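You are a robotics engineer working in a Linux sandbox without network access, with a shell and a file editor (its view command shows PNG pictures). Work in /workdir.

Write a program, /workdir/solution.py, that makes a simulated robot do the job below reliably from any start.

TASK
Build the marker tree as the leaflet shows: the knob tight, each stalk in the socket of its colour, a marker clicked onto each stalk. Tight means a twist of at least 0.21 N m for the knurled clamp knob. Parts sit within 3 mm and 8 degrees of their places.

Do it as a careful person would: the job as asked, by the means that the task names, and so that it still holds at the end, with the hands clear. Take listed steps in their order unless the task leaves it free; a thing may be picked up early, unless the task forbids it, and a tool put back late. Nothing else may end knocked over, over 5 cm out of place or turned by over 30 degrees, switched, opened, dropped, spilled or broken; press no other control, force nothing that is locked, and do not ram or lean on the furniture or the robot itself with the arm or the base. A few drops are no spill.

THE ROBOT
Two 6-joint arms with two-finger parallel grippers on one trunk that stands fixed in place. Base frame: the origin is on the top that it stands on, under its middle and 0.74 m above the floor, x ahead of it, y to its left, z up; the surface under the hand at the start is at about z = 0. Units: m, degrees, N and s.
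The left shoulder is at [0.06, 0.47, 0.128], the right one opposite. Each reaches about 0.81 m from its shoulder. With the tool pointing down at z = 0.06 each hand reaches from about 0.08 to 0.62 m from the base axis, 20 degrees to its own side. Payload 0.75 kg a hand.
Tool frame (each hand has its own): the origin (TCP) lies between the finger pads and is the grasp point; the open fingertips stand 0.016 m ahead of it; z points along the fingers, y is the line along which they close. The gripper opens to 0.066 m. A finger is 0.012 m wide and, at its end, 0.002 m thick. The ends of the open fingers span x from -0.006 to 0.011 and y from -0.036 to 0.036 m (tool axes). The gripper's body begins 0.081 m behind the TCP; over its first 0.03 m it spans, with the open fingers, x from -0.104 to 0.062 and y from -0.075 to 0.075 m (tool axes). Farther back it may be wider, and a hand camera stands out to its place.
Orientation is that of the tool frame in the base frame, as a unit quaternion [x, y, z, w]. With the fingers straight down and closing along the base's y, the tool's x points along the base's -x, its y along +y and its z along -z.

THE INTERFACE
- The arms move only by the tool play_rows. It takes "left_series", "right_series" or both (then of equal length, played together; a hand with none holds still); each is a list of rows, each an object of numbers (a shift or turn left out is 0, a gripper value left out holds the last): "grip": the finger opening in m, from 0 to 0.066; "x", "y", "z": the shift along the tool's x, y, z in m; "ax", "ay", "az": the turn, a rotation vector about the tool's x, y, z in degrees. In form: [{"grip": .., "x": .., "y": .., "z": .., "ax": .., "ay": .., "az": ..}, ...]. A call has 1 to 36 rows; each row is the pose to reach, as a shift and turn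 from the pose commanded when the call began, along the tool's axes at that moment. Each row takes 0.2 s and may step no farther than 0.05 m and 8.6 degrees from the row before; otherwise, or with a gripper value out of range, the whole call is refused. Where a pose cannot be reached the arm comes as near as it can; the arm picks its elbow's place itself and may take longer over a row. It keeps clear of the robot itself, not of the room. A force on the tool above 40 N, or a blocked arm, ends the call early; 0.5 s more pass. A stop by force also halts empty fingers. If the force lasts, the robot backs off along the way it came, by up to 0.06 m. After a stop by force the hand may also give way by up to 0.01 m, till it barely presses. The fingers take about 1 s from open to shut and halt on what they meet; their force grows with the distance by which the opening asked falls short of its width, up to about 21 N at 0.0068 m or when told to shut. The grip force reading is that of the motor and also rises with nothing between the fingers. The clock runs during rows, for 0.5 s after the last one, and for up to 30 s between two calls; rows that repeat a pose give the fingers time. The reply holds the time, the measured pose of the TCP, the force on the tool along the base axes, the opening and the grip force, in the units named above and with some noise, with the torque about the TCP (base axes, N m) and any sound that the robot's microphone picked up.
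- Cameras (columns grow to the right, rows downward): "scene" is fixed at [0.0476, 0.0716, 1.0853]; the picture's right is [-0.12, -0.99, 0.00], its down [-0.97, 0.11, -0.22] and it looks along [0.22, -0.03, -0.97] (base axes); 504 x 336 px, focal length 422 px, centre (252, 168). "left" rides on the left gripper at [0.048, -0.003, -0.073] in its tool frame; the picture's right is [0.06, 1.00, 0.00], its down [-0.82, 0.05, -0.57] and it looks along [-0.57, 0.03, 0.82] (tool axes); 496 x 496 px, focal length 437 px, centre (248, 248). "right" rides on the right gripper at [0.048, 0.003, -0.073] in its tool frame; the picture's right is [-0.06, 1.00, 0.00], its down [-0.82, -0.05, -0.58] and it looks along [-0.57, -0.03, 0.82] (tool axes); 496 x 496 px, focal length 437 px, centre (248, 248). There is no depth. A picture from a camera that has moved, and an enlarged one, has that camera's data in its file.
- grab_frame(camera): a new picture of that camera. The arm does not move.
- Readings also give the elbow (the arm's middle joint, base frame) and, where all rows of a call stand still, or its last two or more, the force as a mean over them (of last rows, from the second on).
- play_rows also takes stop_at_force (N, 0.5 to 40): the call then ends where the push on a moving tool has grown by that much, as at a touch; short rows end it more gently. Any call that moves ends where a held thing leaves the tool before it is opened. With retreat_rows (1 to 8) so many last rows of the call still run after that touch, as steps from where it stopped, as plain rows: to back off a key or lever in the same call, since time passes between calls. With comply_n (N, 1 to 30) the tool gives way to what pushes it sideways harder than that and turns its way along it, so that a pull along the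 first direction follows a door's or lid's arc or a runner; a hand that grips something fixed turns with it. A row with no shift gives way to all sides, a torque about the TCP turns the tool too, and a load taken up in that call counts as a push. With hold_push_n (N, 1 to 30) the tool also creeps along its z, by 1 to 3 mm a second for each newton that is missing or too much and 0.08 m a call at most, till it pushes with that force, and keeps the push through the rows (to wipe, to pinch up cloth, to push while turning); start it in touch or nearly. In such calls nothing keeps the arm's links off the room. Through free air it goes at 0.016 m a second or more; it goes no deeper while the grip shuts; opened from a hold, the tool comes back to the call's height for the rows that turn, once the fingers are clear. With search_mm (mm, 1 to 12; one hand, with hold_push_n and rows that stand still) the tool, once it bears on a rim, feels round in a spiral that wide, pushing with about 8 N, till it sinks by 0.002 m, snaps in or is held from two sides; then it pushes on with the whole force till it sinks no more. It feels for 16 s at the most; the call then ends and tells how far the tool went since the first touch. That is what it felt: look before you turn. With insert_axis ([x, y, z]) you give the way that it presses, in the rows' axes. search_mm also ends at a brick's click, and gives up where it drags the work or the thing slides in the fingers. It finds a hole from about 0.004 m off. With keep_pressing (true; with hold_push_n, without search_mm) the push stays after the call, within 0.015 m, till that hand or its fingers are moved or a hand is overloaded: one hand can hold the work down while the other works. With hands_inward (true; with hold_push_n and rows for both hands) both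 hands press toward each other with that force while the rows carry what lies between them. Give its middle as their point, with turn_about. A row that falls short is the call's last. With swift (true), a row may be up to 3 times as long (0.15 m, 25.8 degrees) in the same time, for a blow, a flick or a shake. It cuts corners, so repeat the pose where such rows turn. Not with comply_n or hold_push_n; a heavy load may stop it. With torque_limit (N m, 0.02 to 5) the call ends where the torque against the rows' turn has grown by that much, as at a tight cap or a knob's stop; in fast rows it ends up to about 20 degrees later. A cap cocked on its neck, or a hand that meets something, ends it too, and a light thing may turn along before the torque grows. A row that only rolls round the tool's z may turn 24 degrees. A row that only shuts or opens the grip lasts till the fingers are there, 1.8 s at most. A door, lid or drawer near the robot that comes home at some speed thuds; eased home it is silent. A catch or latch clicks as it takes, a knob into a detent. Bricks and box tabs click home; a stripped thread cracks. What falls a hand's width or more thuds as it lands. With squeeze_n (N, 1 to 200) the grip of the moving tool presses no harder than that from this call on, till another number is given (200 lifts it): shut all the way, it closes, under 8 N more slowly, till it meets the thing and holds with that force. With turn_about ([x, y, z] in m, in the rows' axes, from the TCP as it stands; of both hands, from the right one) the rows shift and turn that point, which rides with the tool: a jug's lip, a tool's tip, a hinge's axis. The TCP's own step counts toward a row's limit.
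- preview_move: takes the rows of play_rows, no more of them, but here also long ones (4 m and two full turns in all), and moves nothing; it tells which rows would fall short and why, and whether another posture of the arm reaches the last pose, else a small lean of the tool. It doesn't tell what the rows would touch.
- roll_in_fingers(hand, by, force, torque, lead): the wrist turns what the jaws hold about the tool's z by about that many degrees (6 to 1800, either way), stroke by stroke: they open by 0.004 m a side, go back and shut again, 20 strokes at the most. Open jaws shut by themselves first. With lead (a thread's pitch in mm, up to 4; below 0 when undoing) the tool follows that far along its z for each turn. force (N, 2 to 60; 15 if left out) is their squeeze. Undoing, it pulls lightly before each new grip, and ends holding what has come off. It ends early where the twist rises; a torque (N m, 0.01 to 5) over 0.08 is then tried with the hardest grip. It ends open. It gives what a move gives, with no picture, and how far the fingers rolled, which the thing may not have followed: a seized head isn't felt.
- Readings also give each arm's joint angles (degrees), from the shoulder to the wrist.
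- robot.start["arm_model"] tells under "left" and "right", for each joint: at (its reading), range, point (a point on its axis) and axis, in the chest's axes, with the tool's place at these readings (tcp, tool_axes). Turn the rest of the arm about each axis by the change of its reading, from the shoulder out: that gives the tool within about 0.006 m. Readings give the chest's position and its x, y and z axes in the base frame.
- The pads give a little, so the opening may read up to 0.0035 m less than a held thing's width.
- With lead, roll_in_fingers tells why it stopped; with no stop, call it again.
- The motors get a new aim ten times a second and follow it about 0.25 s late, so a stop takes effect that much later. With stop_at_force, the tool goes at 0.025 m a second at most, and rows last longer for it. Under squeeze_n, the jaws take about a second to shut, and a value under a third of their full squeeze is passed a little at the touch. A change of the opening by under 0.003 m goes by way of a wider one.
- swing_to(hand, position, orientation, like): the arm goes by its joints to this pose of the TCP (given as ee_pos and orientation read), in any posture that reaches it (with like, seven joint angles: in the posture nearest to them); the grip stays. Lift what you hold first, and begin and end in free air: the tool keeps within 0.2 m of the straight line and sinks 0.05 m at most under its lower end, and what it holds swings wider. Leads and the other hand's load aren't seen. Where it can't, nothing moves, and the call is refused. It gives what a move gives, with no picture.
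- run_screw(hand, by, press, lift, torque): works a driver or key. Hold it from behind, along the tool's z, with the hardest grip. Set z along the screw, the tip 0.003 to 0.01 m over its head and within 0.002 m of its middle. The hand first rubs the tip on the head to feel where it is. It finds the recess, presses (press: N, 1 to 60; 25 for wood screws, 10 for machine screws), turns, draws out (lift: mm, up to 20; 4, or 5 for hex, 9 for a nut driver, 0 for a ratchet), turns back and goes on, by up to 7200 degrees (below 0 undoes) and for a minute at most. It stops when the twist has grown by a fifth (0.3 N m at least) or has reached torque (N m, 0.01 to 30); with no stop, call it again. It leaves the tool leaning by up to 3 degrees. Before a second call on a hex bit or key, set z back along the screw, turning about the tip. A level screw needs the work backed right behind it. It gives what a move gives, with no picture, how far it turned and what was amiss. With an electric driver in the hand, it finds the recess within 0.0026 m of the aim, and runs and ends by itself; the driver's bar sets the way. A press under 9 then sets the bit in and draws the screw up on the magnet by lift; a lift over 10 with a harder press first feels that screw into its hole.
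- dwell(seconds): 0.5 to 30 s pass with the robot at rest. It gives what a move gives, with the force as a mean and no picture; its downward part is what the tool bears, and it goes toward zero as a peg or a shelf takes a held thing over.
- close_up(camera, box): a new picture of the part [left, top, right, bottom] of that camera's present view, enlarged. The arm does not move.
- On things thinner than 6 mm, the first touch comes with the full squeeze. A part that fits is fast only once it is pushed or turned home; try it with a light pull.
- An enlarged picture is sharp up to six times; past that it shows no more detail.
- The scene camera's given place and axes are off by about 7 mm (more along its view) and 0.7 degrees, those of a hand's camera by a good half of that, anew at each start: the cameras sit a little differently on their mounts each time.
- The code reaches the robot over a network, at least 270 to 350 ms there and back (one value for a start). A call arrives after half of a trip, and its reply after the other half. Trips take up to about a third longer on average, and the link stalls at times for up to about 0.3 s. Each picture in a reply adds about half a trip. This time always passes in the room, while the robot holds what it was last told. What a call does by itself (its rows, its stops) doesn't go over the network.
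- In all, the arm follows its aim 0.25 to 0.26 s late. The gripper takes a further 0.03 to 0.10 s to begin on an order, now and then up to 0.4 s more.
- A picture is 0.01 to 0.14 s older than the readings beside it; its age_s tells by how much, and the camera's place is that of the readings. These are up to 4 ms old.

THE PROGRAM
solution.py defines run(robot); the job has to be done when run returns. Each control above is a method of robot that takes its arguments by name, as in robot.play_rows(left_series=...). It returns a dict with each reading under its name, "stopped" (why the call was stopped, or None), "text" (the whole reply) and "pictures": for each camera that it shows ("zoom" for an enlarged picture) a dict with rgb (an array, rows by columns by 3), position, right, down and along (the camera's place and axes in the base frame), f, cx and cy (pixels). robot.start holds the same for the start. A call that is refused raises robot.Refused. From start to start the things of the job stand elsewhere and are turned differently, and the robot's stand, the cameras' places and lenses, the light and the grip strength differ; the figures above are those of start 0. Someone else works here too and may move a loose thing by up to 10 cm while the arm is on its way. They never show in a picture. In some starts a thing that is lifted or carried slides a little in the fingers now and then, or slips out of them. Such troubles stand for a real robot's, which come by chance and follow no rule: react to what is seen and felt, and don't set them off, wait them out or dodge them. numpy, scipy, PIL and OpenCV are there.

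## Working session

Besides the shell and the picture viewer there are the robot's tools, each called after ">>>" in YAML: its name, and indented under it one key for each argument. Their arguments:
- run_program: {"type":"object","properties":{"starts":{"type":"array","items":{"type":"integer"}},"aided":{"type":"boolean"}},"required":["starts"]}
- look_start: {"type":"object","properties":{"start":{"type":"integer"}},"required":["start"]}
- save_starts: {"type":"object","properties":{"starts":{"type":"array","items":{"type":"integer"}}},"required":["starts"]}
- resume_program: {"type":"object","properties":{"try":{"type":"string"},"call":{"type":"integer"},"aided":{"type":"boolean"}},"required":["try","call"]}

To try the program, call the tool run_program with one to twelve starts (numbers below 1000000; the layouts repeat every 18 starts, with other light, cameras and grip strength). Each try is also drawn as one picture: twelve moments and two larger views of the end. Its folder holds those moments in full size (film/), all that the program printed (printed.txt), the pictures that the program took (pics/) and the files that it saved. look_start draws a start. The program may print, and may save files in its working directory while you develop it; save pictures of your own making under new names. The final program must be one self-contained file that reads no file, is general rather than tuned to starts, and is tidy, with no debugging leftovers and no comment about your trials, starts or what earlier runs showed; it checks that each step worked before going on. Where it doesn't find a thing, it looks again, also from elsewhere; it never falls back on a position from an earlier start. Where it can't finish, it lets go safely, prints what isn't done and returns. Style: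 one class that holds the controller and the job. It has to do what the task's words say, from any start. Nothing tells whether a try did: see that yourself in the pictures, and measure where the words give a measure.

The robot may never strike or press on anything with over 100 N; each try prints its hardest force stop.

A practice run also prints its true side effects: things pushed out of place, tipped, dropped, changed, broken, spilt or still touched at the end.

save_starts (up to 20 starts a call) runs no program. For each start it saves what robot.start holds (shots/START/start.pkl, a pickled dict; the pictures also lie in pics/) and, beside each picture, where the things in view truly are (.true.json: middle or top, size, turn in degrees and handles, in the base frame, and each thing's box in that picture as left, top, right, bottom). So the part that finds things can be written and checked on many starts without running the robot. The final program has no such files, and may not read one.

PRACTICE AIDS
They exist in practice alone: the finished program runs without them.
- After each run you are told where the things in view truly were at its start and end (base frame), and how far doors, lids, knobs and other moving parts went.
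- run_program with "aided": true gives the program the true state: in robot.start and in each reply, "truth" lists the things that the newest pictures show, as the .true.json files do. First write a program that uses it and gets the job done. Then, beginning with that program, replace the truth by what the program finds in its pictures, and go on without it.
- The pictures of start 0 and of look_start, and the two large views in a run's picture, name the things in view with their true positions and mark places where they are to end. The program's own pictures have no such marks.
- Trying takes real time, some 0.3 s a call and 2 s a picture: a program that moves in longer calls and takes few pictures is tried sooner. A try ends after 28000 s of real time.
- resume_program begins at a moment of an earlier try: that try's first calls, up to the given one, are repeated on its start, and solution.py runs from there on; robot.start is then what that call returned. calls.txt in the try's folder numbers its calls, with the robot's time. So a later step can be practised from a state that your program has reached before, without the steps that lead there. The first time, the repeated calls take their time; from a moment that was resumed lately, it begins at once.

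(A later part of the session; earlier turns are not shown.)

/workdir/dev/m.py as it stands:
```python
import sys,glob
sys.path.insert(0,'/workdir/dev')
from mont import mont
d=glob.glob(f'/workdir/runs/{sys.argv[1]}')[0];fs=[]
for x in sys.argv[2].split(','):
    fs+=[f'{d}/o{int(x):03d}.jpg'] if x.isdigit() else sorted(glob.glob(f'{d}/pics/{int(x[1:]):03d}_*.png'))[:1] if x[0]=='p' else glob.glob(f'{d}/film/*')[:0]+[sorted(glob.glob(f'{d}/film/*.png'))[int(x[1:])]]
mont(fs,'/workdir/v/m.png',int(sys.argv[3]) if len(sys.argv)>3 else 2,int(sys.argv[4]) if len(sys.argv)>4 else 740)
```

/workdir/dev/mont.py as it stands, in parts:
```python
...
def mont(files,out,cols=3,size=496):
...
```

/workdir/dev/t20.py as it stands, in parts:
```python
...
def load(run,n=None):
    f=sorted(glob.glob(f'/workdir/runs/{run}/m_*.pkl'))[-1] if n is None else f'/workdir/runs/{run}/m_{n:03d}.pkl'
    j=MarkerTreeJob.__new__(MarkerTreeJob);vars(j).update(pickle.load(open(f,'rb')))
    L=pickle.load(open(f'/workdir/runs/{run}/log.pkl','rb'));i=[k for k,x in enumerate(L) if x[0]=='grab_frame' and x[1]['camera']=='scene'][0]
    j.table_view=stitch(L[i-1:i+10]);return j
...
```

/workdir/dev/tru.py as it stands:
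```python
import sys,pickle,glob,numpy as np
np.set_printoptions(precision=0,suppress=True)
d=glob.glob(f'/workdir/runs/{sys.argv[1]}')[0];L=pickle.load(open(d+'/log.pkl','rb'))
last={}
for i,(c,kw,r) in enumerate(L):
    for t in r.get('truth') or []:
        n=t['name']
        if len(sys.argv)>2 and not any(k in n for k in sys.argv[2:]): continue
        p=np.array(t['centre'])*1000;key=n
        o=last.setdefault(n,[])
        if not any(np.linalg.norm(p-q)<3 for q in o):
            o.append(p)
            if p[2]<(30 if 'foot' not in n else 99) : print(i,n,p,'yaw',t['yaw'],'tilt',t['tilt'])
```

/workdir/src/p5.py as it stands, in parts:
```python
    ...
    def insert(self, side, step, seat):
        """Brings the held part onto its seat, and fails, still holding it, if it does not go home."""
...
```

>>> run_program:
  starts: [24,26,28,32]
  aided: true

```text
start 24: the program ran to its end; ended at 647 s after 285 calls; force stops 2, the hardest at 40 N; side effects: none; picture: runs/023_start24/film.png
truly, at the start (base frame, m): marker foot middle [0.187, 0.028, 0.038], turned 69.0 degrees; marker cross middle [0.249, 0.265, 0.011], turned -83.0 degrees; thick washer middle [0.445, 0.108, 0.005], turned -162.0 degrees; marker stalk middle [0.241, -0.221, 0.04], turned -82.0 degrees; marker stalk middle [0.227, -0.118, 0.07], turned -82.0 degrees; marker stalk middle [0.248, -0.273, 0.06], turned -82.0 degrees; marker stalk middle [0.234, -0.17, 0.05], turned -82.0 degrees; knurled clamp knob middle [0.317, -0.034, 0.008], turned 10.0 degrees; reflecting marker middle [0.294, -0.344, 0.016], turned -127.0 degrees; reflecting marker middle [0.482, -0.127, 0.016], turned 83.0 degrees; reflecting marker middle [0.375, -0.024, 0.016], turned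 -95.0 degrees; reflecting marker middle [0.369, -0.122, 0.016], turned -72.0 degrees; marker rack middle [0.205, -0.2, 0.01], turned -82.0 degrees; leaflet middle [0.611, 0.158, 0.133], turned -92.0 degrees
truly, at the end (base frame, m): marker foot middle [0.187, 0.023, 0.038], turned 67.0 degrees; marker cross middle [0.188, 0.016, 0.061], turned -113.0 degrees; thick washer middle [0.187, 0.023, 0.064], turned -42.0 degrees; marker stalk middle [0.153, -0.055, 0.089], turned -62.0 degrees; marker stalk middle [0.227, -0.118, 0.07], turned -82.0 degrees; marker stalk middle [0.249, -0.273, 0.06], turned -82.0 degrees; marker stalk middle [0.234, -0.17, 0.05], turned -82.0 degrees; knurled clamp knob middle [0.187, 0.023, 0.077], turned -52.0 degrees; reflecting marker middle [0.294, -0.344, 0.016], turned -127.0 degrees; reflecting marker middle [0.482, -0.127, 0.016], turned 83.0 degrees; reflecting marker middle [0.375, -0.024, 0.016], turned -95.0 degrees; reflecting marker middle [0.369, -0.122, 0.016], turned -72.0 degrees; marker rack middle [0.206, -0.2, 0.01], turned -82.0 degrees
Trouble with the knob on the stud: forced drop.
The knob holds a twist of 0.42 N m.
Trouble with the red stalk in its socket: forced drop.
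Trouble with the red stalk in its socket: the arm was stopped in row 2 (right hand): the force on the tool passed its limit at 40 N (the readings are from after the stop); the commanded pose is now the measured one.
Trouble with the red stalk in its socket: the arm was stopped in row 2 (right hand): the force on the tool passed its limit at 40 N (the readings are from after the stop); the commanded pose is now the measured one.
Trouble with the red stalk in its socket: the red stalk did not go home.
Trouble with the red stalk in its socket: a call was refused: row 1 steps farther than a row can; nothing moved.
Trouble with the red stalk in its socket: a call was refused: row 1 steps farther than a row can; nothing moved.
Trouble with the red stalk in its socket: a call was refused: row 1 steps farther than a row can; nothing moved.
Trouble with the red stalk in its socket: a call was refused: row 1 steps farther than a row can; nothing moved.
Trouble with the red stalk in its socket: a call was refused: row 1 steps farther than a row can; nothing moved.
Trouble with the red stalk in its socket: a call was refused: row 1 steps farther than a row can; nothing moved.
Trouble in withdrawing the right hand: a call was refused: row 1 steps farther than a row can; nothing moved.
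Trouble in withdrawing the right hand: a call was refused: row 1 steps farther than a row can; nothing moved.
Trouble in withdrawing the right hand: a call was refused: row 1 steps farther than a row can; nothing moved.
Not done: the red stalk in its socket; the yellow stalk in its socket; the blue stalk in its socket; the green stalk in its socket; a marker on the red stalk; a marker on the yellow stalk; a marker on the blue stalk; a marker on the green stalk.

start 26: the program ran to its end; ended at 862 s after 387 calls; force stops 1, the hardest at 40 N; side effects: none; picture: runs/023_start26/film.png
truly, at the start (base frame, m): marker foot middle [0.183, -0.059, 0.038], turned 48.0 degrees; marker cross middle [0.177, 0.216, 0.011], turned -125.0 degrees; thick washer middle [0.419, 0.182, 0.005], turned 97.0 degrees; marker stalk middle [0.322, -0.353, 0.04], turned -87.0 degrees; marker stalk middle [0.317, -0.249, 0.07], turned -87.0 degrees; marker stalk middle [0.325, -0.405, 0.06], turned -87.0 degrees; marker stalk middle [0.32, -0.301, 0.05], turned -87.0 degrees; knurled clamp knob middle [0.416, -0.143, 0.008], turned 173.0 degrees; reflecting marker middle [0.463, -0.252, 0.016], turned 73.0 degrees; reflecting marker middle [0.13, -0.314, 0.016], turned 130.0 degrees; reflecting marker middle [0.319, -0.146, 0.016], turned 149.0 degrees; reflecting marker middle [0.199, -0.28, 0.016], turned -161.0 degrees; marker rack middle [0.289, -0.329, 0.01], turned -87.0 degrees; tape measure middle [0.625, -0.575, 0.033], turned -70.0 degrees; pencil middle [0.645, 0.375, 0.004], turned -78.0 degrees; leaflet middle [0.608, -0.093, 0.133], turned -86.0 degrees
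truly, at the end (base frame, m): marker foot middle [0.288, 0.023, 0.038], turned -101.0 degrees; marker cross middle [0.28, 0.021, 0.061], turned 168.0 degrees; thick washer middle [0.287, 0.023, 0.064], turned -93.0 degrees; marker stalk middle [0.204, 0.041, 0.089], turned -79.0 degrees; marker stalk middle [0.318, -0.248, 0.07], turned -88.0 degrees; marker stalk middle [0.358, 0.009, 0.109], turned -113.0 degrees; marker stalk middle [0.298, 0.074, 0.099], turned -102.0 degrees; knurled clamp knob middle [0.288, 0.023, 0.077], turned 9.0 degrees; reflecting marker middle [0.463, -0.252, 0.016], turned 73.0 degrees; reflecting marker middle [0.13, -0.314, 0.016], turned 130.0 degrees; reflecting marker middle [0.319, -0.146, 0.016], turned 149.0 degrees; reflecting marker middle [0.199, -0.28, 0.016], turned -161.0 degrees; marker rack middle [0.289, -0.327, 0.01], turned -88.0 degrees
Trouble with the cross on the foot: the cross sits too high or askew.
Trouble with the washer on the stud: forced drop.
Trouble with the knob on the stud: forced drop.
The knob holds a twist of 0.38 N m.
Trouble with the yellow stalk in its socket: forced drop.
Trouble with the blue stalk in its socket: forced drop.
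Trouble with the blue stalk in its socket: the arm was stopped in row 3 (right hand): the force on the tool passed its limit at 40 N (the readings are from after the stop); the commanded pose is now the measured one.
Trouble with the blue stalk in its socket: the blue stalk did not go home.
Trouble with the blue stalk in its socket: a call was refused: row 1 steps farther than a row can; nothing moved.
Trouble with the blue stalk in its socket: a call was refused: row 1 steps farther than a row can; nothing moved.
Trouble with the blue stalk in its socket: a call was refused: row 1 steps farther than a row can; nothing moved.
Trouble with the blue stalk in its socket: a call was refused: row 1 steps farther than a row can; nothing moved.
Trouble with the blue stalk in its socket: a call was refused: row 1 steps farther than a row can; nothing moved.
Trouble with the blue stalk in its socket: a call was refused: row 1 steps farther than a row can; nothing moved.
Trouble with the blue stalk in its socket: a call was refused: row 1 steps farther than a row can; nothing moved.
Trouble in withdrawing the right hand: the arm was stopped in row 9 (right hand): the arm was blocked; the commanded pose is now the measured one.
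Not done: the blue stalk in its socket; the green stalk in its socket; a marker on the red stalk; a marker on the yellow stalk; a marker on the blue stalk; a marker on the green stalk.

start 28: the program ran to its end; ended at 796 s after 356 calls; force stops 2, the hardest at 45 N; side effects: none; picture: runs/023_start28/film.png
truly, at the start (base frame, m): marker foot middle [0.184, 0.005, 0.038], turned 23.0 degrees; marker cross middle [0.312, 0.273, 0.011], turned -86.0 degrees; thick washer middle [0.328, 0.015, 0.005], turned -44.0 degrees; marker stalk middle [0.327, -0.267, 0.04], turned -82.0 degrees; marker stalk middle [0.312, -0.164, 0.07], turned -82.0 degrees; marker stalk middle [0.334, -0.319, 0.06], turned -82.0 degrees; marker stalk middle [0.319, -0.216, 0.05], turned -82.0 degrees; knurled clamp knob middle [0.384, 0.033, 0.008], turned -153.0 degrees; reflecting marker middle [0.152, -0.32, 0.016], turned 53.0 degrees; reflecting marker middle [0.316, 0.077, 0.016], turned 57.0 degrees; reflecting marker middle [0.15, -0.135, 0.016], turned -155.0 degrees; reflecting marker middle [0.399, -0.065, 0.016], turned -25.0 degrees; leaflet middle [0.603, 0.039, 0.133], turned -91.0 degrees; marker rack middle [0.291, -0.246, 0.01], turned -82.0 degrees
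truly, at the end (base frame, m): marker foot middle [0.188, 0.006, 0.038], turned 27.0 degrees; marker cross middle [0.195, 0.002, 0.061], turned -62.0 degrees; thick washer middle [0.188, 0.005, 0.064], turned -17.0 degrees; marker stalk middle [0.241, 0.034, 0.119], turned -100.0 degrees; marker stalk middle [0.155, 0.069, 0.109], turned 14.0 degrees; marker stalk middle [0.143, -0.019, 0.099], turned 52.0 degrees; knurled clamp knob middle [0.188, 0.006, 0.077], turned 80.0 degrees; reflecting marker middle [0.152, -0.32, 0.016], turned 53.0 degrees; reflecting marker middle [0.316, 0.077, 0.016], turned 57.0 degrees; reflecting marker middle [0.15, -0.135, 0.016], turned -155.0 degrees; reflecting marker middle [0.399, -0.065, 0.016], turned -25.0 degrees; marker rack middle [0.29, -0.244, 0.01], turned -81.0 degrees; leaflet middle [0.603, 0.039, 0.133], turned -91.0 degrees
Trouble with the knob on the stud: forced drop.
The knob holds a twist of 0.33 N m.
Trouble with the yellow stalk in its socket: forced drop.
Trouble with the yellow stalk in its socket: the arm was stopped in row 3 (right hand): the force on the tool passed its limit at 40 N (the readings are from after the stop); the commanded pose is now the measured one.
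Trouble with the green stalk in its socket: forced drop.
Trouble with the green stalk in its socket: the green stalk did not go home.
Trouble with the green stalk in its socket: a call was refused: row 1 steps farther than a row can; nothing moved.
Trouble with the green stalk in its socket: a call was refused: row 1 steps farther than a row can; nothing moved.
Trouble with the green stalk in its socket: a call was refused: row 1 steps farther than a row can; nothing moved.
Trouble with the green stalk in its socket: a call was refused: row 1 steps farther than a row can; nothing moved.
Trouble with the green stalk in its socket: a call was refused: row 1 steps farther than a row can; nothing moved.
Trouble with the green stalk in its socket: a call was refused: row 1 steps farther than a row can; nothing moved.
Trouble with the green stalk in its socket: a call was refused: row 1 steps farther than a row can; nothing moved.
Trouble with the green stalk in its socket: a call was refused: row 1 steps farther than a row can; nothing moved.
Trouble in withdrawing the right hand: there is no place to put the green stalk down.
Trouble in withdrawing the right hand: a call was refused: row 1 steps farther than a row can; nothing moved.
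Not done: the green stalk in its socket; a marker on the red stalk; a marker on the yellow stalk; a marker on the blue stalk; a marker on the green stalk.

start 32: the program ran to its end; ended at 1042 s after 358 calls; force stops 0; side effects: none; picture: runs/023_start32/film.png
truly, at the start (base frame, m): marker foot middle [0.236, -0.066, 0.038], turned -144.0 degrees; marker cross middle [0.305, 0.213, 0.011], turned -126.0 degrees; thick washer middle [0.351, -0.223, 0.005], turned -119.0 degrees; marker stalk middle [0.268, -0.329, 0.04], turned -78.0 degrees; marker stalk middle [0.246, -0.228, 0.07], turned -78.0 degrees; marker stalk middle [0.278, -0.38, 0.06], turned -78.0 degrees; marker stalk middle [0.257, -0.278, 0.05], turned -78.0 degrees; knurled clamp knob middle [0.46, -0.44, 0.008], turned 45.0 degrees; reflecting marker middle [0.468, -0.077, 0.016], turned 133.0 degrees; reflecting marker middle [0.421, 0.036, 0.016], turned 146.0 degrees; reflecting marker middle [0.466, -0.275, 0.016], turned 148.0 degrees; reflecting marker middle [0.405, -0.149, 0.016], turned -101.0 degrees; marker rack middle [0.231, -0.311, 0.01], turned -78.0 degrees; leaflet middle [0.605, -0.065, 0.133], turned -89.0 degrees; tape measure middle [0.625, -0.525, 0.033], turned -70.0 degrees
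truly, at the end (base frame, m): marker foot middle [0.235, -0.067, 0.038], turned -144.0 degrees; marker cross middle [0.238, -0.06, 0.061], turned 36.0 degrees; thick washer middle [0.236, -0.067, 0.064], turned -101.0 degrees; marker stalk middle [0.304, -0.305, 0.015], turned 98.0 degrees; marker stalk middle [0.246, -0.228, 0.07], turned -78.0 degrees; marker stalk middle [0.278, -0.38, 0.06], turned -78.0 degrees; marker stalk middle [0.257, -0.279, 0.05], turned -78.0 degrees; knurled clamp knob middle [0.235, -0.067, 0.077], turned 90.0 degrees; reflecting marker middle [0.468, -0.077, 0.016], turned 133.0 degrees; reflecting marker middle [0.421, 0.036, 0.016], turned 146.0 degrees; reflecting marker middle [0.466, -0.275, 0.016], turned 148.0 degrees; reflecting marker middle [0.405, -0.149, 0.016], turned -101.0 degrees; marker rack middle [0.23, -0.311, 0.01], turned -78.0 degrees
Trouble with the cross on the foot: the cross is not on its seat.
Trouble with the knob on the stud: forced drop.
Trouble with the knob on the stud: the knob did not go home.
The knob holds a twist of 0.33 N m.
Trouble with the red stalk in its socket: forced drop.
Trouble with the red stalk in its socket: no hand can bring the red stalk to its seat.
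Trouble with the red stalk in its socket: no hand can bring the red stalk to its seat.
Trouble with the red stalk in its socket: no hand can bring the red stalk to its seat.
Trouble with the red stalk in its socket: no hand can bring the red stalk to its seat.
Trouble with the red stalk in its socket: no hand can bring the red stalk to its seat.
Trouble with the red stalk in its socket: no hand can bring the red stalk to its seat.
Trouble with the red stalk in its socket: no hand can bring the red stalk to its seat.
Trouble with the red stalk in its socket: no hand can bring the red stalk to its seat.
Trouble with the red stalk in its socket: no hand can bring the red stalk to its seat.
Not done: the red stalk in its socket; the yellow stalk in its socket; the blue stalk in its socket; the green stalk in its socket; a marker on the red stalk; a marker on the yellow stalk; a marker on the blue stalk; a marker on the green stalk.
```

```bash
cd /workdir; grep -E "STEP|PLAN|LINED|LOWERED|FAIL|SEAT|find|GRASP|FORCED|move|steer|play_rows|swing" runs/023_start24/dev.txt | sed -n '/FORCED red/,$p' | head -60 | cut -c1-175
```

```text
[217 t532 r884] FORCED red [ 251.5 -220.7   34.2]
[219 t536 r888] FAIL forced drop
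[220 t539 r891] move r 4 q [ 52.4  -4.3 117.1   0.4  70.  -16.9] err [-0.03 -0.26  0.1  -0.02  0.11  0.  ] [-0.3 -0.8  1. ]
[220 t539 r891] STEP the red stalk in its socket
[221 t544 r898] move r 3 q [76.3 14.1 86.   0.1 82.4 -6.8] err [ 0.18 -0.47  0.61 -0.02 -0.37 -0.1 ] [-1.5 -1.3  0.3]
[223 t550 r910] move r 3 q [76.2 15.1 89.3  0.2 77.9 -6.8] err [-0.04  0.2  -0.18 -0.01  0.37 -0.07] [ 0.2 -0.5 -0.6]
[225 t556 r922] steer [-0.1  0.7 -7.2  0.4 -0.1 -0.1] -> [-0.5  0.3 -6.3 -0.4  0.1 -0.1]
[226 t558 r924] steer [-0.5  0.3 -6.7 -0.4  0.1 -0.1] -> [-1.3 -2.  -6.8 -1.   0.3 -0. ]
[228 t562 r933] steer [-0.8 -2.1 -6.9 -0.8  0.2 -0. ] -> [-1.2 -2.3 -7.  -1.1  0.2  0. ]
[229 t564 r936] steer [-1.2 -2.3 -7.  -1.1  0.2  0. ] -> [-1.2 -2.9 -6.8 -1.2  0.3  0.1]
[230 t565 r939] steer [-1.2 -2.9 -6.9 -1.2  0.3  0.1] -> [ 0.4  0.9 -0.9 -0.1 -0.1  0.1]
[231 t566 r941] steer [ 0.4  0.9 -3.6 -0.1 -0.1  0.1] -> [ 0.5  1.1 -1.5  0.2 -0.1  0.1]
[232 t568 r943] steer [ 0.5  1.1 -2.4  0.2 -0.1  0.1] -> [ 0.5  1.1 -2.4  0.2 -0.1  0.1]
[233 t569 r945] steer [ 0.5  1.1 -2.4  0.2 -0.1  0.1] -> [ 0.5  1.1 -2.3  0.2 -0.1  0.1]
[234 t570 r948] play_rows stopped in row 2 (right hand): the force on the tool passed its limit at 40 N (the readings are from after the stop); the commanded pose is now the m
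[234 t570 r948] FAIL the arm was stopped in row 2 (right hand): the force on the tool passed its limit at 40 N (the readings are from after the stop); the commanded pose is no
[235 t572 r950] swing_to  stops so far: 1, the hardest at 40 N
[236 t574 r953] play_rows  stops so far: 1, the hardest at 40 N
[236 t574 r953] move r 4 q [76.1 13.6 85.3  0.4 82.9 -6.9] err [-0.07  0.12 -0.62 -0.09  0.04 -0.1 ] [1.4 2.3 2.3]
[236 t574 r953] STEP the red stalk in its socket
[237 t576 r955] play_rows  stops so far: 1, the hardest at 40 N
[237 t576 r955] move r 1 q [76.2 13.9 86.4  0.3 81.7 -6.8] err [-0.11 -0.01  0.33 -0.1  -0.01 -0.15] [ 0.8 -1.7 -1.6]
[239 t581 r966] play_rows  stops so far: 1, the hardest at 40 N
[239 t581 r966] move r 3 q [76.2 14.9 89.7  0.3 77.4 -6.9] err [-0.06 -0.14  0.12  0.11 -0.23 -0.15] [0.1 0.2 0.4]
[241 t585 r977] play_rows  stops so far: 1, the hardest at 40 N
[241 t585 r977] steer [ 0.  -0.3 -8.  -0.2 -0.1 -0.1] -> [-0.3 -0.3 -0.5 -0.2 -0.  -0. ]
[242 t586 r980] play_rows  stops so far: 1, the hardest at 40 N
[242 t586 r980] steer [-0.3 -0.3 -3.9 -0.2 -0.  -0. ] -> [ 0.1 -0.3 -3.4 -0.1 -0.1  0.2]
[244 t591 r990] play_rows  stops so far: 1, the hardest at 40 N
[244 t591 r990] steer [ 0.  -0.4 -3.5 -0.1 -0.1  0.2] -> [ 0.  -0.3 -3.6 -0.2 -0.1  0.2]
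[245 t592 r993] play_rows  stops so far: 1, the hardest at 40 N
[245 t592 r993] steer [ 0.  -0.3 -3.6 -0.2 -0.1  0.2] -> [ 0.1 -0.3 -3.6 -0.2  0.   0.2]
[246 t593 r995] play_rows  stops so far: 1, the hardest at 40 N
[246 t593 r995] steer [ 0.1 -0.3 -3.6 -0.2  0.   0.2] -> [ 0.  -0.6 -3.6 -0.4 -0.   0.2]
[247 t594 r998] play_rows  stops so far: 1, the hardest at 40 N
[247 t594 r998] steer [ 0.  -0.6 -3.6 -0.4 -0.   0.2] -> [ 0.  -0.5 -3.4 -0.5  0.1  0.3]
[248 t596 r1001] play_rows  stops so far: 1, the hardest at 40 N
[248 t596 r1001] steer [ 0.  -0.5 -3.5 -0.5  0.1  0.3] -> [ 0.1 -0.4 -3.3 -0.4  0.1  0.3]
[249 t597 r1004] play_rows  stops so far: 1, the hardest at 40 N
[249 t597 r1004] steer [ 0.1 -0.4 -3.4 -0.4  0.1  0.3] -> [ 0.1 -0.2 -3.4 -0.4 -0.   0.3]
[250 t598 r1007] play_rows  stops so far: 1, the hardest at 40 N
[250 t598 r1007] steer [ 0.1 -0.2 -3.4 -0.4 -0.   0.3] -> [ 0.5  0.3 -2.9 -0.1 -0.1  0.3]
[251 t599 r1009] play_rows  stops so far: 1, the hardest at 40 N
[251 t599 r1009] steer [ 0.5  0.3 -3.1 -0.1 -0.1  0.3] -> [ 0.5  0.  -3.1 -0.1 -0.1  0.3]
[252 t600 r1011] play_rows  stops so far: 1, the hardest at 40 N
[252 t600 r1011] steer [ 0.5  0.  -3.1 -0.1 -0.1  0.3] -> [ 0.5 -0.  -3.  -0.1 -0.1  0.3]
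[253 t602 r1014] play_rows stopped in row 2 (right hand): the force on the tool passed its limit at 40 N (the readings are from after the stop); the commanded pose is now the 
[253 t602 r1014] FAIL the arm was stopped in row 2 (right hand): the force on the tool passed its limit at 40 N (the readings are from after the stop); the commanded pose is n
[254 t603 r1015] swing_to  stops so far: 2, the hardest at 40 N
[255 t605 r1018] play_rows  stops so far: 2, the hardest at 40 N
[255 t605 r1018] move r 4 q [76.2 13.5 85.5  0.2 82.6 -6.6] err [-0.11 -0.13 -0.27  0.09  0.05 -0.07] [0.7 0.8 2.4]
[255 t605 r1018] STEP the red stalk in its socket
[256 t607 r1021] play_rows  stops so far: 2, the hardest at 40 N
[256 t607 r1021] move r 1 q [76.2 13.8 86.5  0.3 81.5 -6.9] err [-0.03  0.12  0.19  0.11  0.07 -0.12] [-0.4 -0.9 -1.8]
[258 t613 r1033] play_rows  stops so far: 2, the hardest at 40 N
[258 t613 r1033] move r 3 q [76.2 14.8 89.9  0.3 77.1 -6.9] err [-0.03 -0.01  0.    0.01 -0.2  -0.03] [0.3 0.6 0. ]
[260 t618 r1048] play_rows  stops so far: 2, the hardest at 40 N
[260 t618 r1048] steer [-0.1 -0.8 -7.4 -0.3  0.1 -0. ] -> [-0.3 -0.7 -3.2 -0.2  0.1  0. ]
[261 t620 r1052] play_rows  stops so far: 2, the hardest at 40 N
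[261 t620 r1052] steer [-0.3 -0.7 -5.1 -0.2  0.1  0. ] -> [-0.4 -0.6 -2.2 -0.2  0.1  0.1]
```

```bash
cd /workdir; grep -E "STEP|PLAN|LINED|LOWERED|FAIL|SEAT|find|GRASP|FORCED" runs/023_start32/dev.txt | sed -n '/FORCED red/,$p' | head -14 | cut -c1-175;  grep -E "see . red" runs/023_start24/dev.txt | awk -F'[[ ]' '$2>=216 && $2<=228' | cut -c1-150; python3 - <<'E'
import pickle
for s,a in ((24,217),(26,0),(28,0),(32,0)):
    L=pickle.load(open(f'/workdir/runs/023_start{s}/log.pkl','rb'))
    import re
    for l in open(f'/workdir/runs/023_start{s}/dev.txt'):
        if 'FORCED' in l:
            n=int(l[1:].split()[0]);print(s,l.strip()[-50:],[round(1000*min(L[k][2]['right_gripper_width'],L[k][2]['left_gripper_width']),1) for k in (n,n+1,n+2)])
E
ls runs/023_start32/o*.jpg | tail -12 | tr '\n' ' '
```

```text
[254 t655 r1004] FORCED red [ 266.3 -332.7  101.6]
[256 t658 r1007] FAIL forced drop
[258 t663 r1011] STEP the red stalk in its socket
[260 t665 r1017]   find r red False
[262 t672 r1026]   find r red False
[264 t681 r1033]   find r red False
[275 t686 r1055]   find s red False
[277 t703 r1071]   find l red False
[279 t710 r1079]   find l red False
[281 t714 r1086]   find l red False
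[283 t722 r1097]   find l red False
[285 t729 r1103]   find l red False
[287 t735 r1108]   find l red False
[289 t741 r1114]   find l red False
[217 t532 r884]   see r red True sup 0.79 chi 0 [-0.2 -0.  -0.7 -0.4 -0.3 -0. ] [ 251.5 -220.7   34.2]
[217 t532 r884]   see r red True sup 0.80 chi 0 [-0.2  0.  -0.8 -0.5 -0.4 -0. ] [ 251.5 -220.7   34.1]
[222 t544 r900]   see r red False sup 0.09 chi 0 [ 0. -0.  0.  0.  0.  0.] [159.7 -56.1 111.1]
[222 t544 r901]   see r red False sup 0.20 chi 4 [ 0. -0.  0.  0.  0.  0.] [159.7 -56.1 111.1]
[224 t550 r912]   see r red False sup 0.05 chi 0 [ 0.  0. -0.  0.  0.  0.] [161.5 -55.3  85.4]
[224 t550 r913]   see r red False sup 0.10 chi 5 [ 0.  0. -0.  0.  0.  0.] [161.5 -55.3  85.4]
[227 t558 r926]   see r red False sup 0.02 chi 0 [0. 0. 0. 0. 0. 0.] [162.4 -52.6  84.4]
[227 t558 r926]   see r red False sup 0.15 chi 3 [0. 0. 0. 0. 0. 0.] [162.4 -52.6  84.4]
runs/023_start32/o323.jpg runs/023_start32/o325.jpg runs/023_start32/o327.jpg runs/023_start32/o329.jpg runs/023_start32/o331.jpg runs/023_start32/o333.jpg runs/023_start32/o335.jpg runs/023_start32/o338.jpg runs/023_start32/o340.jpg runs/023_start32/o342.jpg runs/023_start32/o344.jpg runs/023_start32/o346.jpg Traceback (most recent call last):
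  File "<stdin>", line 7, in <module>
KeyError: 'right_gripper_width'
```

```bash
cd /workdir; grep -E "PLAN|FAIL|find . red True" runs/023_start32/dev.txt | sed -n '/FORCED red/,$p;/find . red True/p' | tail -3 | cut -c1-150; python3 - <<'E'
import pickle,sys
sys.path.insert(0,'/workdir/dev')
for s in (24,26,28,32):
    L=pickle.load(open(f'/workdir/runs/023_start{s}/log.pkl','rb'))
    for l in open(f'/workdir/runs/023_start{s}/dev.txt'):
        if 'FORCED' in l:
            n=int(l[1:].split()[0]);print(s,l.strip()[:60],[round(1000*min(L[k][2].get('right_gripper_width',1),L[k][2].get('left_gripper_width',1)),1) for k in (n-1,n+1,n+2)])
from mont import mont
mont(['/workdir/runs/023_start24/o222.jpg','/workdir/runs/023_start24/o227.jpg']+[f'/workdir/runs/023_start32/o{n}.jpg' for n in (260,262,264,346)],'/workdir/v/m.png',3,560)
E
```

```text
[346 t943 r1370]   find l red True [ 330.6 -336.9   -4.1] tilt 70 sup 0.77
24 [104 t290 r489] FORCED knob [325.2 -31.5  27.9] [28.7, 40.7, 0.0]
24 [217 t532 r884] FORCED red [ 251.5 -220.7   34.2] [13.5, 25.5, 6.7]
26 [111 t303 r473] FORCED washer [418.2 183.6  97.1] [1000, 32.4, 0.0]
26 [161 t393 r610] FORCED knob [ 416.5 -141.4   28.6] [28.5, 40.7, 0.0]
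26 [293 t686 r1052] FORCED yellow [ 322.5 -299.1   34.3] [13.6, 25.5, 13.8]
26 [323 t750 r1157] FORCED blue [ 324.2 -402.9   33.9] [13.6, 25.5, 6.4]
28 [108 t293 r485] FORCED knob [384.3  34.7  25. ] [28.1, 40.2, 0.0]
28 [246 t602 r957] FORCED yellow [ 318.6 -214.1   34.9] [13.8, 25.7, 6.5]
28 [322 t749 r1232] FORCED green [ 311.  -161.1   35.1] [13.5, 25.7, 6.5]
32 [136 t387 r608] FORCED knob [ 458.5 -449.4   28.7] [28.1, 32.4, 0.0]
32 [254 t655 r1004] FORCED red [ 266.3 -332.7  101.6] [1000, 25.6, 0.0]
```

View /workdir/v/m.png

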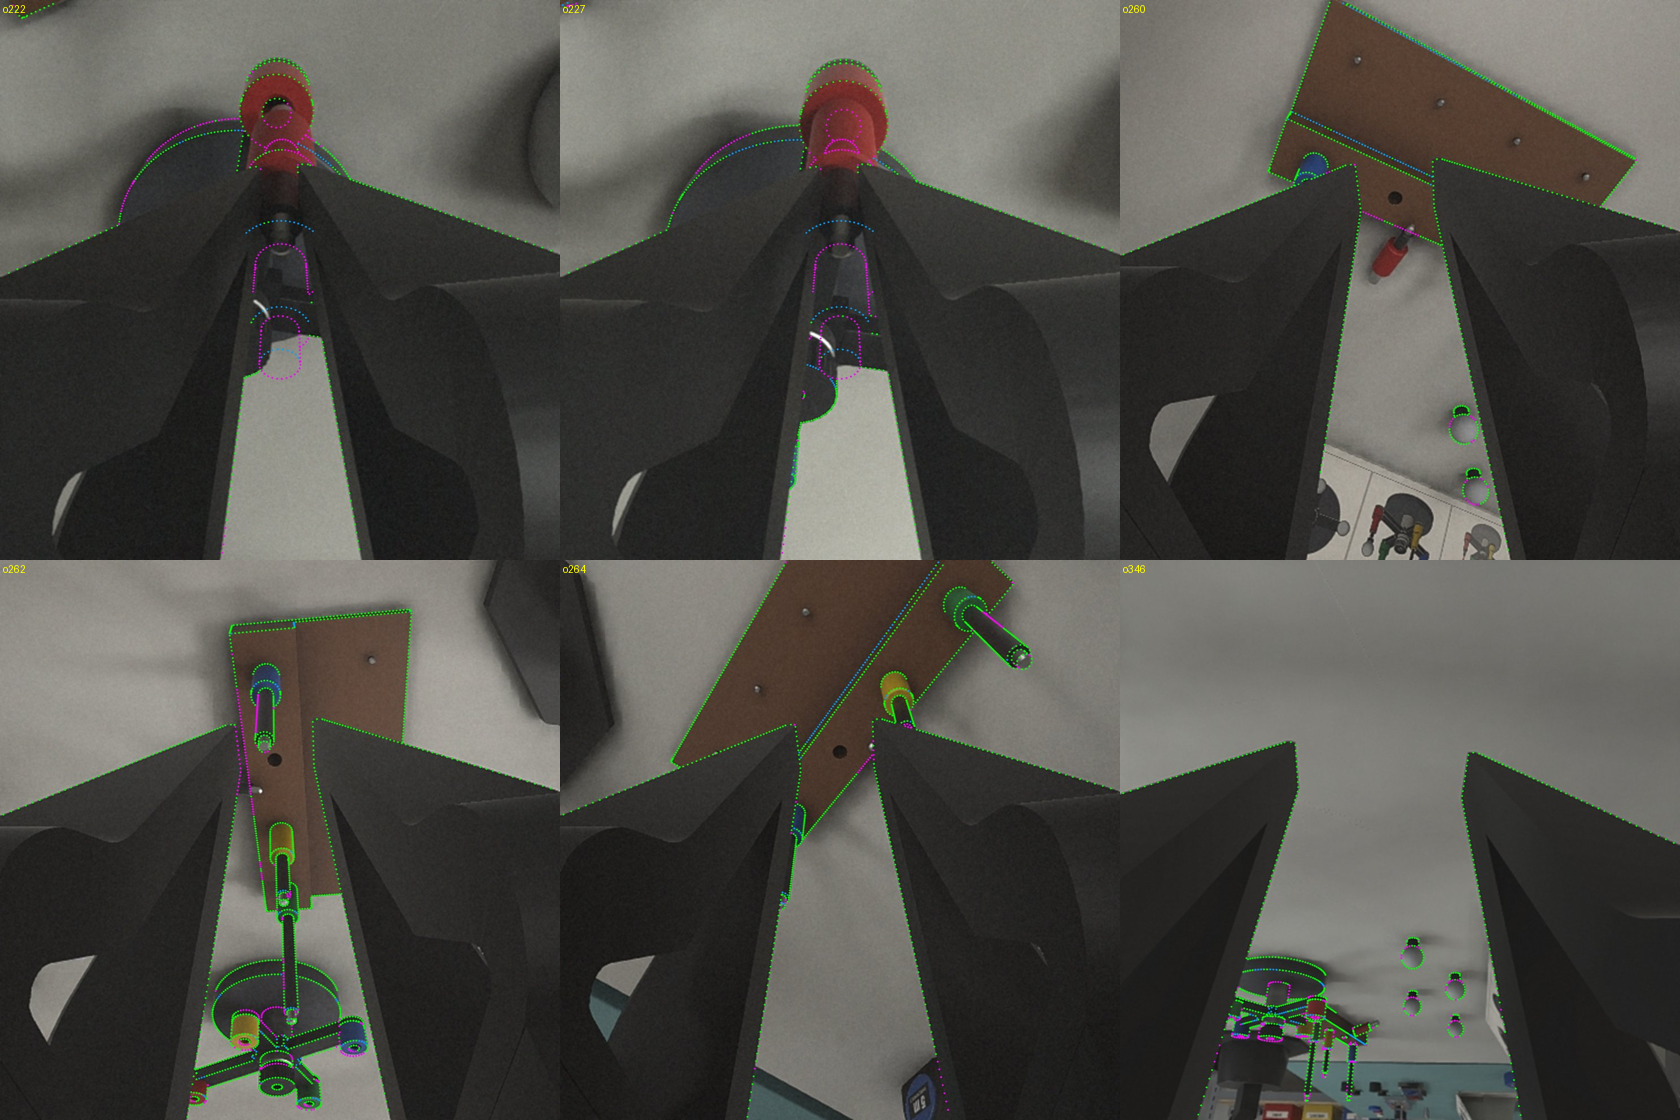

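```bash
cd /workdir; for s in 26 32; do echo == $s; grep -E "STEP|PLAN|LINED|LOWERED|FAIL|SEAT|find|GRASP|advance|see . cross" runs/023_start$s/dev.txt | sed -n '/LINED/,/STEP the washer/p' | sed '/STEP the washer/q' | cut -c1-150 | awk 'NR<=24 || /LINED|LOWERED|SEAT|PLAN|GRASP/'; done
```

```text
== 26
[57 t199 r327] LINED [ 0.   0.1 10.4 -0.   0.2  0.3] open 17.5
[58 t200 r329] advance -5.0 [ 0.2 -0.6 -3.5] [1.2, -0.8, 0.1]
[59 t201 r330] advance -4.894696995000523 [ 0.5 -0.1 -1.1] [2.3, -1.6, 8.8]
[60 t203 r331] advance -3.723991277116319 [ 0.2 -0.  -2.5] [2.2, -3.0, 9.2]
[61 t204 r333] advance -3.5 [-0.1 -0.  -2.1] [2.1, -1.3, 9.3]
[61 t204 r333] LOWERED [ 1.  -0.8  1.3 -0.5 -0.   0.4] open 17.5 [2.1, -1.3, 9.3]
[62 t204 r334]   see l cross False sup 0.25 chi 0 [ 0. -0.  0. -0. -0.  0.] [180.9 -55.2  51.8]
[62 t204 r335]   see l cross True sup 0.75 chi 7 [-0.5  3.8 -4.2 -4.4 -0.5 -1.4] [183.1 -52.1  47.5]
[65 t210 r341]   see l cross True sup 0.74 chi 32 [ -0.4   1.5  -2.4 -10.4   1.9   1.1] [180.3 -54.1  48.1]
[65 t210 r341] SEAT cross [ -0.2   1.2  -1.9 -10.4   1.8   1.1]
[65 t210 r341] FAIL the cross sits too high or askew
[67 t215 r345] STEP the cross on the foot
[67 t215 r346] PLAN cross right 31.2 tilt 0 [180.4 -54.   48.5]
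[71 t231 r359]   see r cross True sup 0.72 chi 10 [ 0.6 -2.4  2.2 -1.  -0.3 -0. ] [180.2 -54.3  49.7]
[73 t234 r362]   see r cross True sup 0.92 chi 1 [ 0.4  0.   0.  -0.2  0.1 -0. ] [179.8 -54.7  50.6]
[75 t237 r367]   see r cross True sup 0.92 chi 2 [ 0.3  0.2  0.2 -0.2  0.1 -0. ] [179.7 -54.8  50.9]
[77 t241 r372] GRASP open 17.5 [ 0.4 -0.3  0.4  0.1  0.  -0. ]
[79 t244 r380]   see r cross True sup 0.88 chi 3 [ 0.2 -1.   2.5 -1.9  0.2  0.4] [179.6 -54.2  79.1]
[81 t247 r386]   see r cross True sup 0.93 chi 0 [-0.  -0.1  0.2 -0.2  0.  -0. ] [180.  -56.2 103.2]
[83 t250 r392]   see r cross True sup 0.91 chi 0 [ 0. -0.  0. -0.  0.  0.] [179.7 -56.4  89.2]
[86 t254 r400]   see r cross True sup 0.90 chi 0 [-0. -0.  0.  0.  0. -0.] [180.3 -55.4  75.5]
[89 t259 r410] LINED [-0.6 -0.2 11.4 -0.   0.2  0.2] open 17.5
[90 t261 r412] advance -5.0 [ 0.1 -0.  -4. ] [0.2, 3.1, 2.3]
[91 t262 r415] advance -5.0 [ 0.2  0.5 -5.9] [0.2, 1.9, 2.0]
[94 t266 r422] LOWERED [ 0.   0.3 -1.5  0.3 -0.   0.3] open 17.5 [-0.3, 0.5, 14.5]
[98 t272 r435] SEAT cross [-0.2  0.1 -0.5  0.1  0.   0.4]
== 32
[84 t294 r466] LINED [-0.3  0.8 11.3  0.5  0.1  0.3] open 17.3
[85 t296 r469] advance -5.0 [ 0.2 -0.9 -3. ] [0.7, -1.5, 1.4]
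[86 t297 r471] advance -5.0 [ 0.   0.1 -5.1] [-0.9, 3.2, -0.3]
[87 t298 r472] advance -3.5 [ 0.  -0.  -2.5] [4.1, -10.0, 6.9]
[88 t300 r474] advance -3.5 [ 0.   0.1 -0.3] [3.3, -7.0, 7.6]
[89 t301 r476] advance -3.5 [ 0.  -0.1 -0.1] [2.9, -5.4, 12.0]
[89 t301 r476] LOWERED [ 0.1 -0.2  0.5 -0.3  0.   0.4] open 17.3 [2.9, -5.4, 12.0]
[90 t301 r478]   see l cross True sup 0.91 chi 0 [ 0.  0.  0. -0.  0.  0.] [241.1 -67.1  50.7]
[93 t306 r486]   see l cross True sup 0.92 chi 1 [ 0.5  0.6  0.1 -0.   0.2  0.5] [241.  -67.2  50.4]
[93 t306 r486] SEAT cross [ 0.2  0.3  0.1 -0.1  0.3  0.5]
[93 t306 r486] STEP the washer on the stud
```

```bash
cd /workdir; grep -E "STEP|PLAN|LINED|LOWERED|FAIL|SEAT|find|GRASP|advance|see . cross" runs/023_start32/dev.txt | awk -F'[[ ]' '$2>=40 && $2<=76' | cut -c1-150; python3 dev/tru.py 023_start32 cross foot | head; python3 dev/m.py 023_start26 55,62,65 3 560
```

```text
[41 t179 r314]   see l cross True sup 0.81 chi 1 [-0.3  0.1 -0.  -0.1 -0.   0.1] [317.8 217.2   0.1]
[41 t179 r314]   see l cross True sup 0.81 chi 0 [-0.3  0.1 -0.1 -0.   0.   0.1] [318.  217.2   0.2]
[43 t182 r317]   see l cross True sup 0.83 chi 2 [-0.4 -0.2 -0.3 -0.  -0.   0. ] [317.8 217.3   0.1]
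[43 t182 r317]   see l cross True sup 0.82 chi 0 [-0.4 -0.2 -0.2 -0.   0.   0. ] [317.8 217.7   0.1]
[45 t186 r321] GRASP open 17.3 [-1.4  0.9 -0.5  0.1 -0.5 -0.2]
[47 t189 r325]   see l cross True sup 0.95 chi 0 [-0.2  0.4 -0.3  0.3 -0.1 -0.3] [316.4 217.9  25.6]
[52 t199 r335]   see l cross False sup 0.01 chi 0 [-0. -0.  0. -0.  0.  0.] [242.3 -68.4  50.2]
[52 t199 r335]   see l cross False sup 0.01 chi 0 [-0. -0.  0. -0.  0.  0.] [242.3 -68.4  50.2]
[54 t206 r343]   see l cross False sup 0.02 chi 2 [ 0. -0.  0. -0.  0. -0.] [241.5 -68.1  50.3]
[54 t206 r344]   see l cross False sup 0.04 chi 19 [ 0. -0.  0. -0.  0. -0.] [241.5 -68.1  50.3]
[56 t215 r354]   see l cross False sup 0.05 chi 3 [-0.  0.  0. -0.  0. -0.] [241.4 -68.1  50.3]
[56 t215 r355]   see l cross False sup 0.05 chi 3 [-0.  0.  0. -0.  0. -0.] [241.4 -68.1  50.3]
[58 t224 r364]   see l cross False sup 0.01 chi 4 [ 0.  0.  0. -0. -0. -0.] [241.2 -67.8  50.3]
[58 t224 r366]   see l cross False sup 0.01 chi 31 [ 0.  0.  0. -0. -0. -0.] [241.2 -67.8  50.3]
[58 t224 r367] SEAT cross None
[58 t224 r367] FAIL the cross is not on its seat
[60 t234 r377] STEP the cross on the foot
[63 t246 r393]   find r cross True [325.1  62.9  -0.9] tilt 0 sup 0.83
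[63 t246 r394] PLAN cross left 31.7 tilt 0 [325.1  62.9  -0.9]
[67 t261 r413]   see l cross True sup 0.82 chi 3 [ 1.  -1.3  0.7 -0.  -0.3 -0. ] [324.6  62.1  -0.3]
[67 t261 r413]   see l cross True sup 0.83 chi 1 [ 1.  -1.4  0.7  0.1 -0.2 -0. ] [323.7  62.1  -0.5]
[69 t265 r418]   see l cross True sup 0.80 chi 1 [ 0.2  0.2  0.4 -0.   0.   0. ] [324.5  62.   -0.2]
[69 t265 r418]   see l cross True sup 0.80 chi 1 [ 0.2  0.1  0.3 -0.   0.   0. ] [324.7  61.8  -0.2]
[71 t268 r423]   see l cross True sup 0.79 chi 1 [-0.   0.2  0.1 -0.   0.   0. ] [324.5  62.   -0.2]
[71 t268 r423]   see l cross True sup 0.79 chi 0 [-0.   0.2  0.1 -0.   0.   0.1] [324.7  62.   -0.2]
[73 t272 r428] GRASP open 17.3 [-0.1  1.5 -1.  -0.1 -0.  -0.4]
[75 t275 r436]   see l cross True sup 0.89 chi 1 [-0.3  0.3  0.4 -0.4  0.2 -0.8] [321.9  65.4  25.4]
0 marker foot [236. -66.  38.] yaw -144.0 tilt 0
0 marker cross [305. 213.  11.] yaw -126.0 tilt 0
48 marker cross [321.  58.  11.] yaw -94.0 tilt 0Traceback (most recent call last):
  File "/workdir/dev/m.py", line 7, in <module>
    mont(fs,'/workdir/v/m.png',int(sys.argv[3]) if len(sys.argv)>3 else 2,int(sys.argv[4]) if len(sys.argv)>4 else 740)
    ~~~~^^^^^^^^^^^^^^^^^^^^^^^^^^^^^^^^^^^^^^^^^^^^^^^^^^^^^^^^^^^^^^^^^^^^^^^^^^^^^^^^^^^^^^^^^^^^^^^^^^^^^^^^^^^^^^^
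  File "/workdir/dev/mont.py", line 7, in mont
    im=Image.open(f).convert('RGB') if isinstance(f,str) else Image.fromarray(f)
       ~~~~~~~~~~^^^
    fp = builtins.open(filename, "rb")
FileNotFoundError: [Errno 2] No such file or directory: '/workdir/runs/023_start26/o055.jpg'
```

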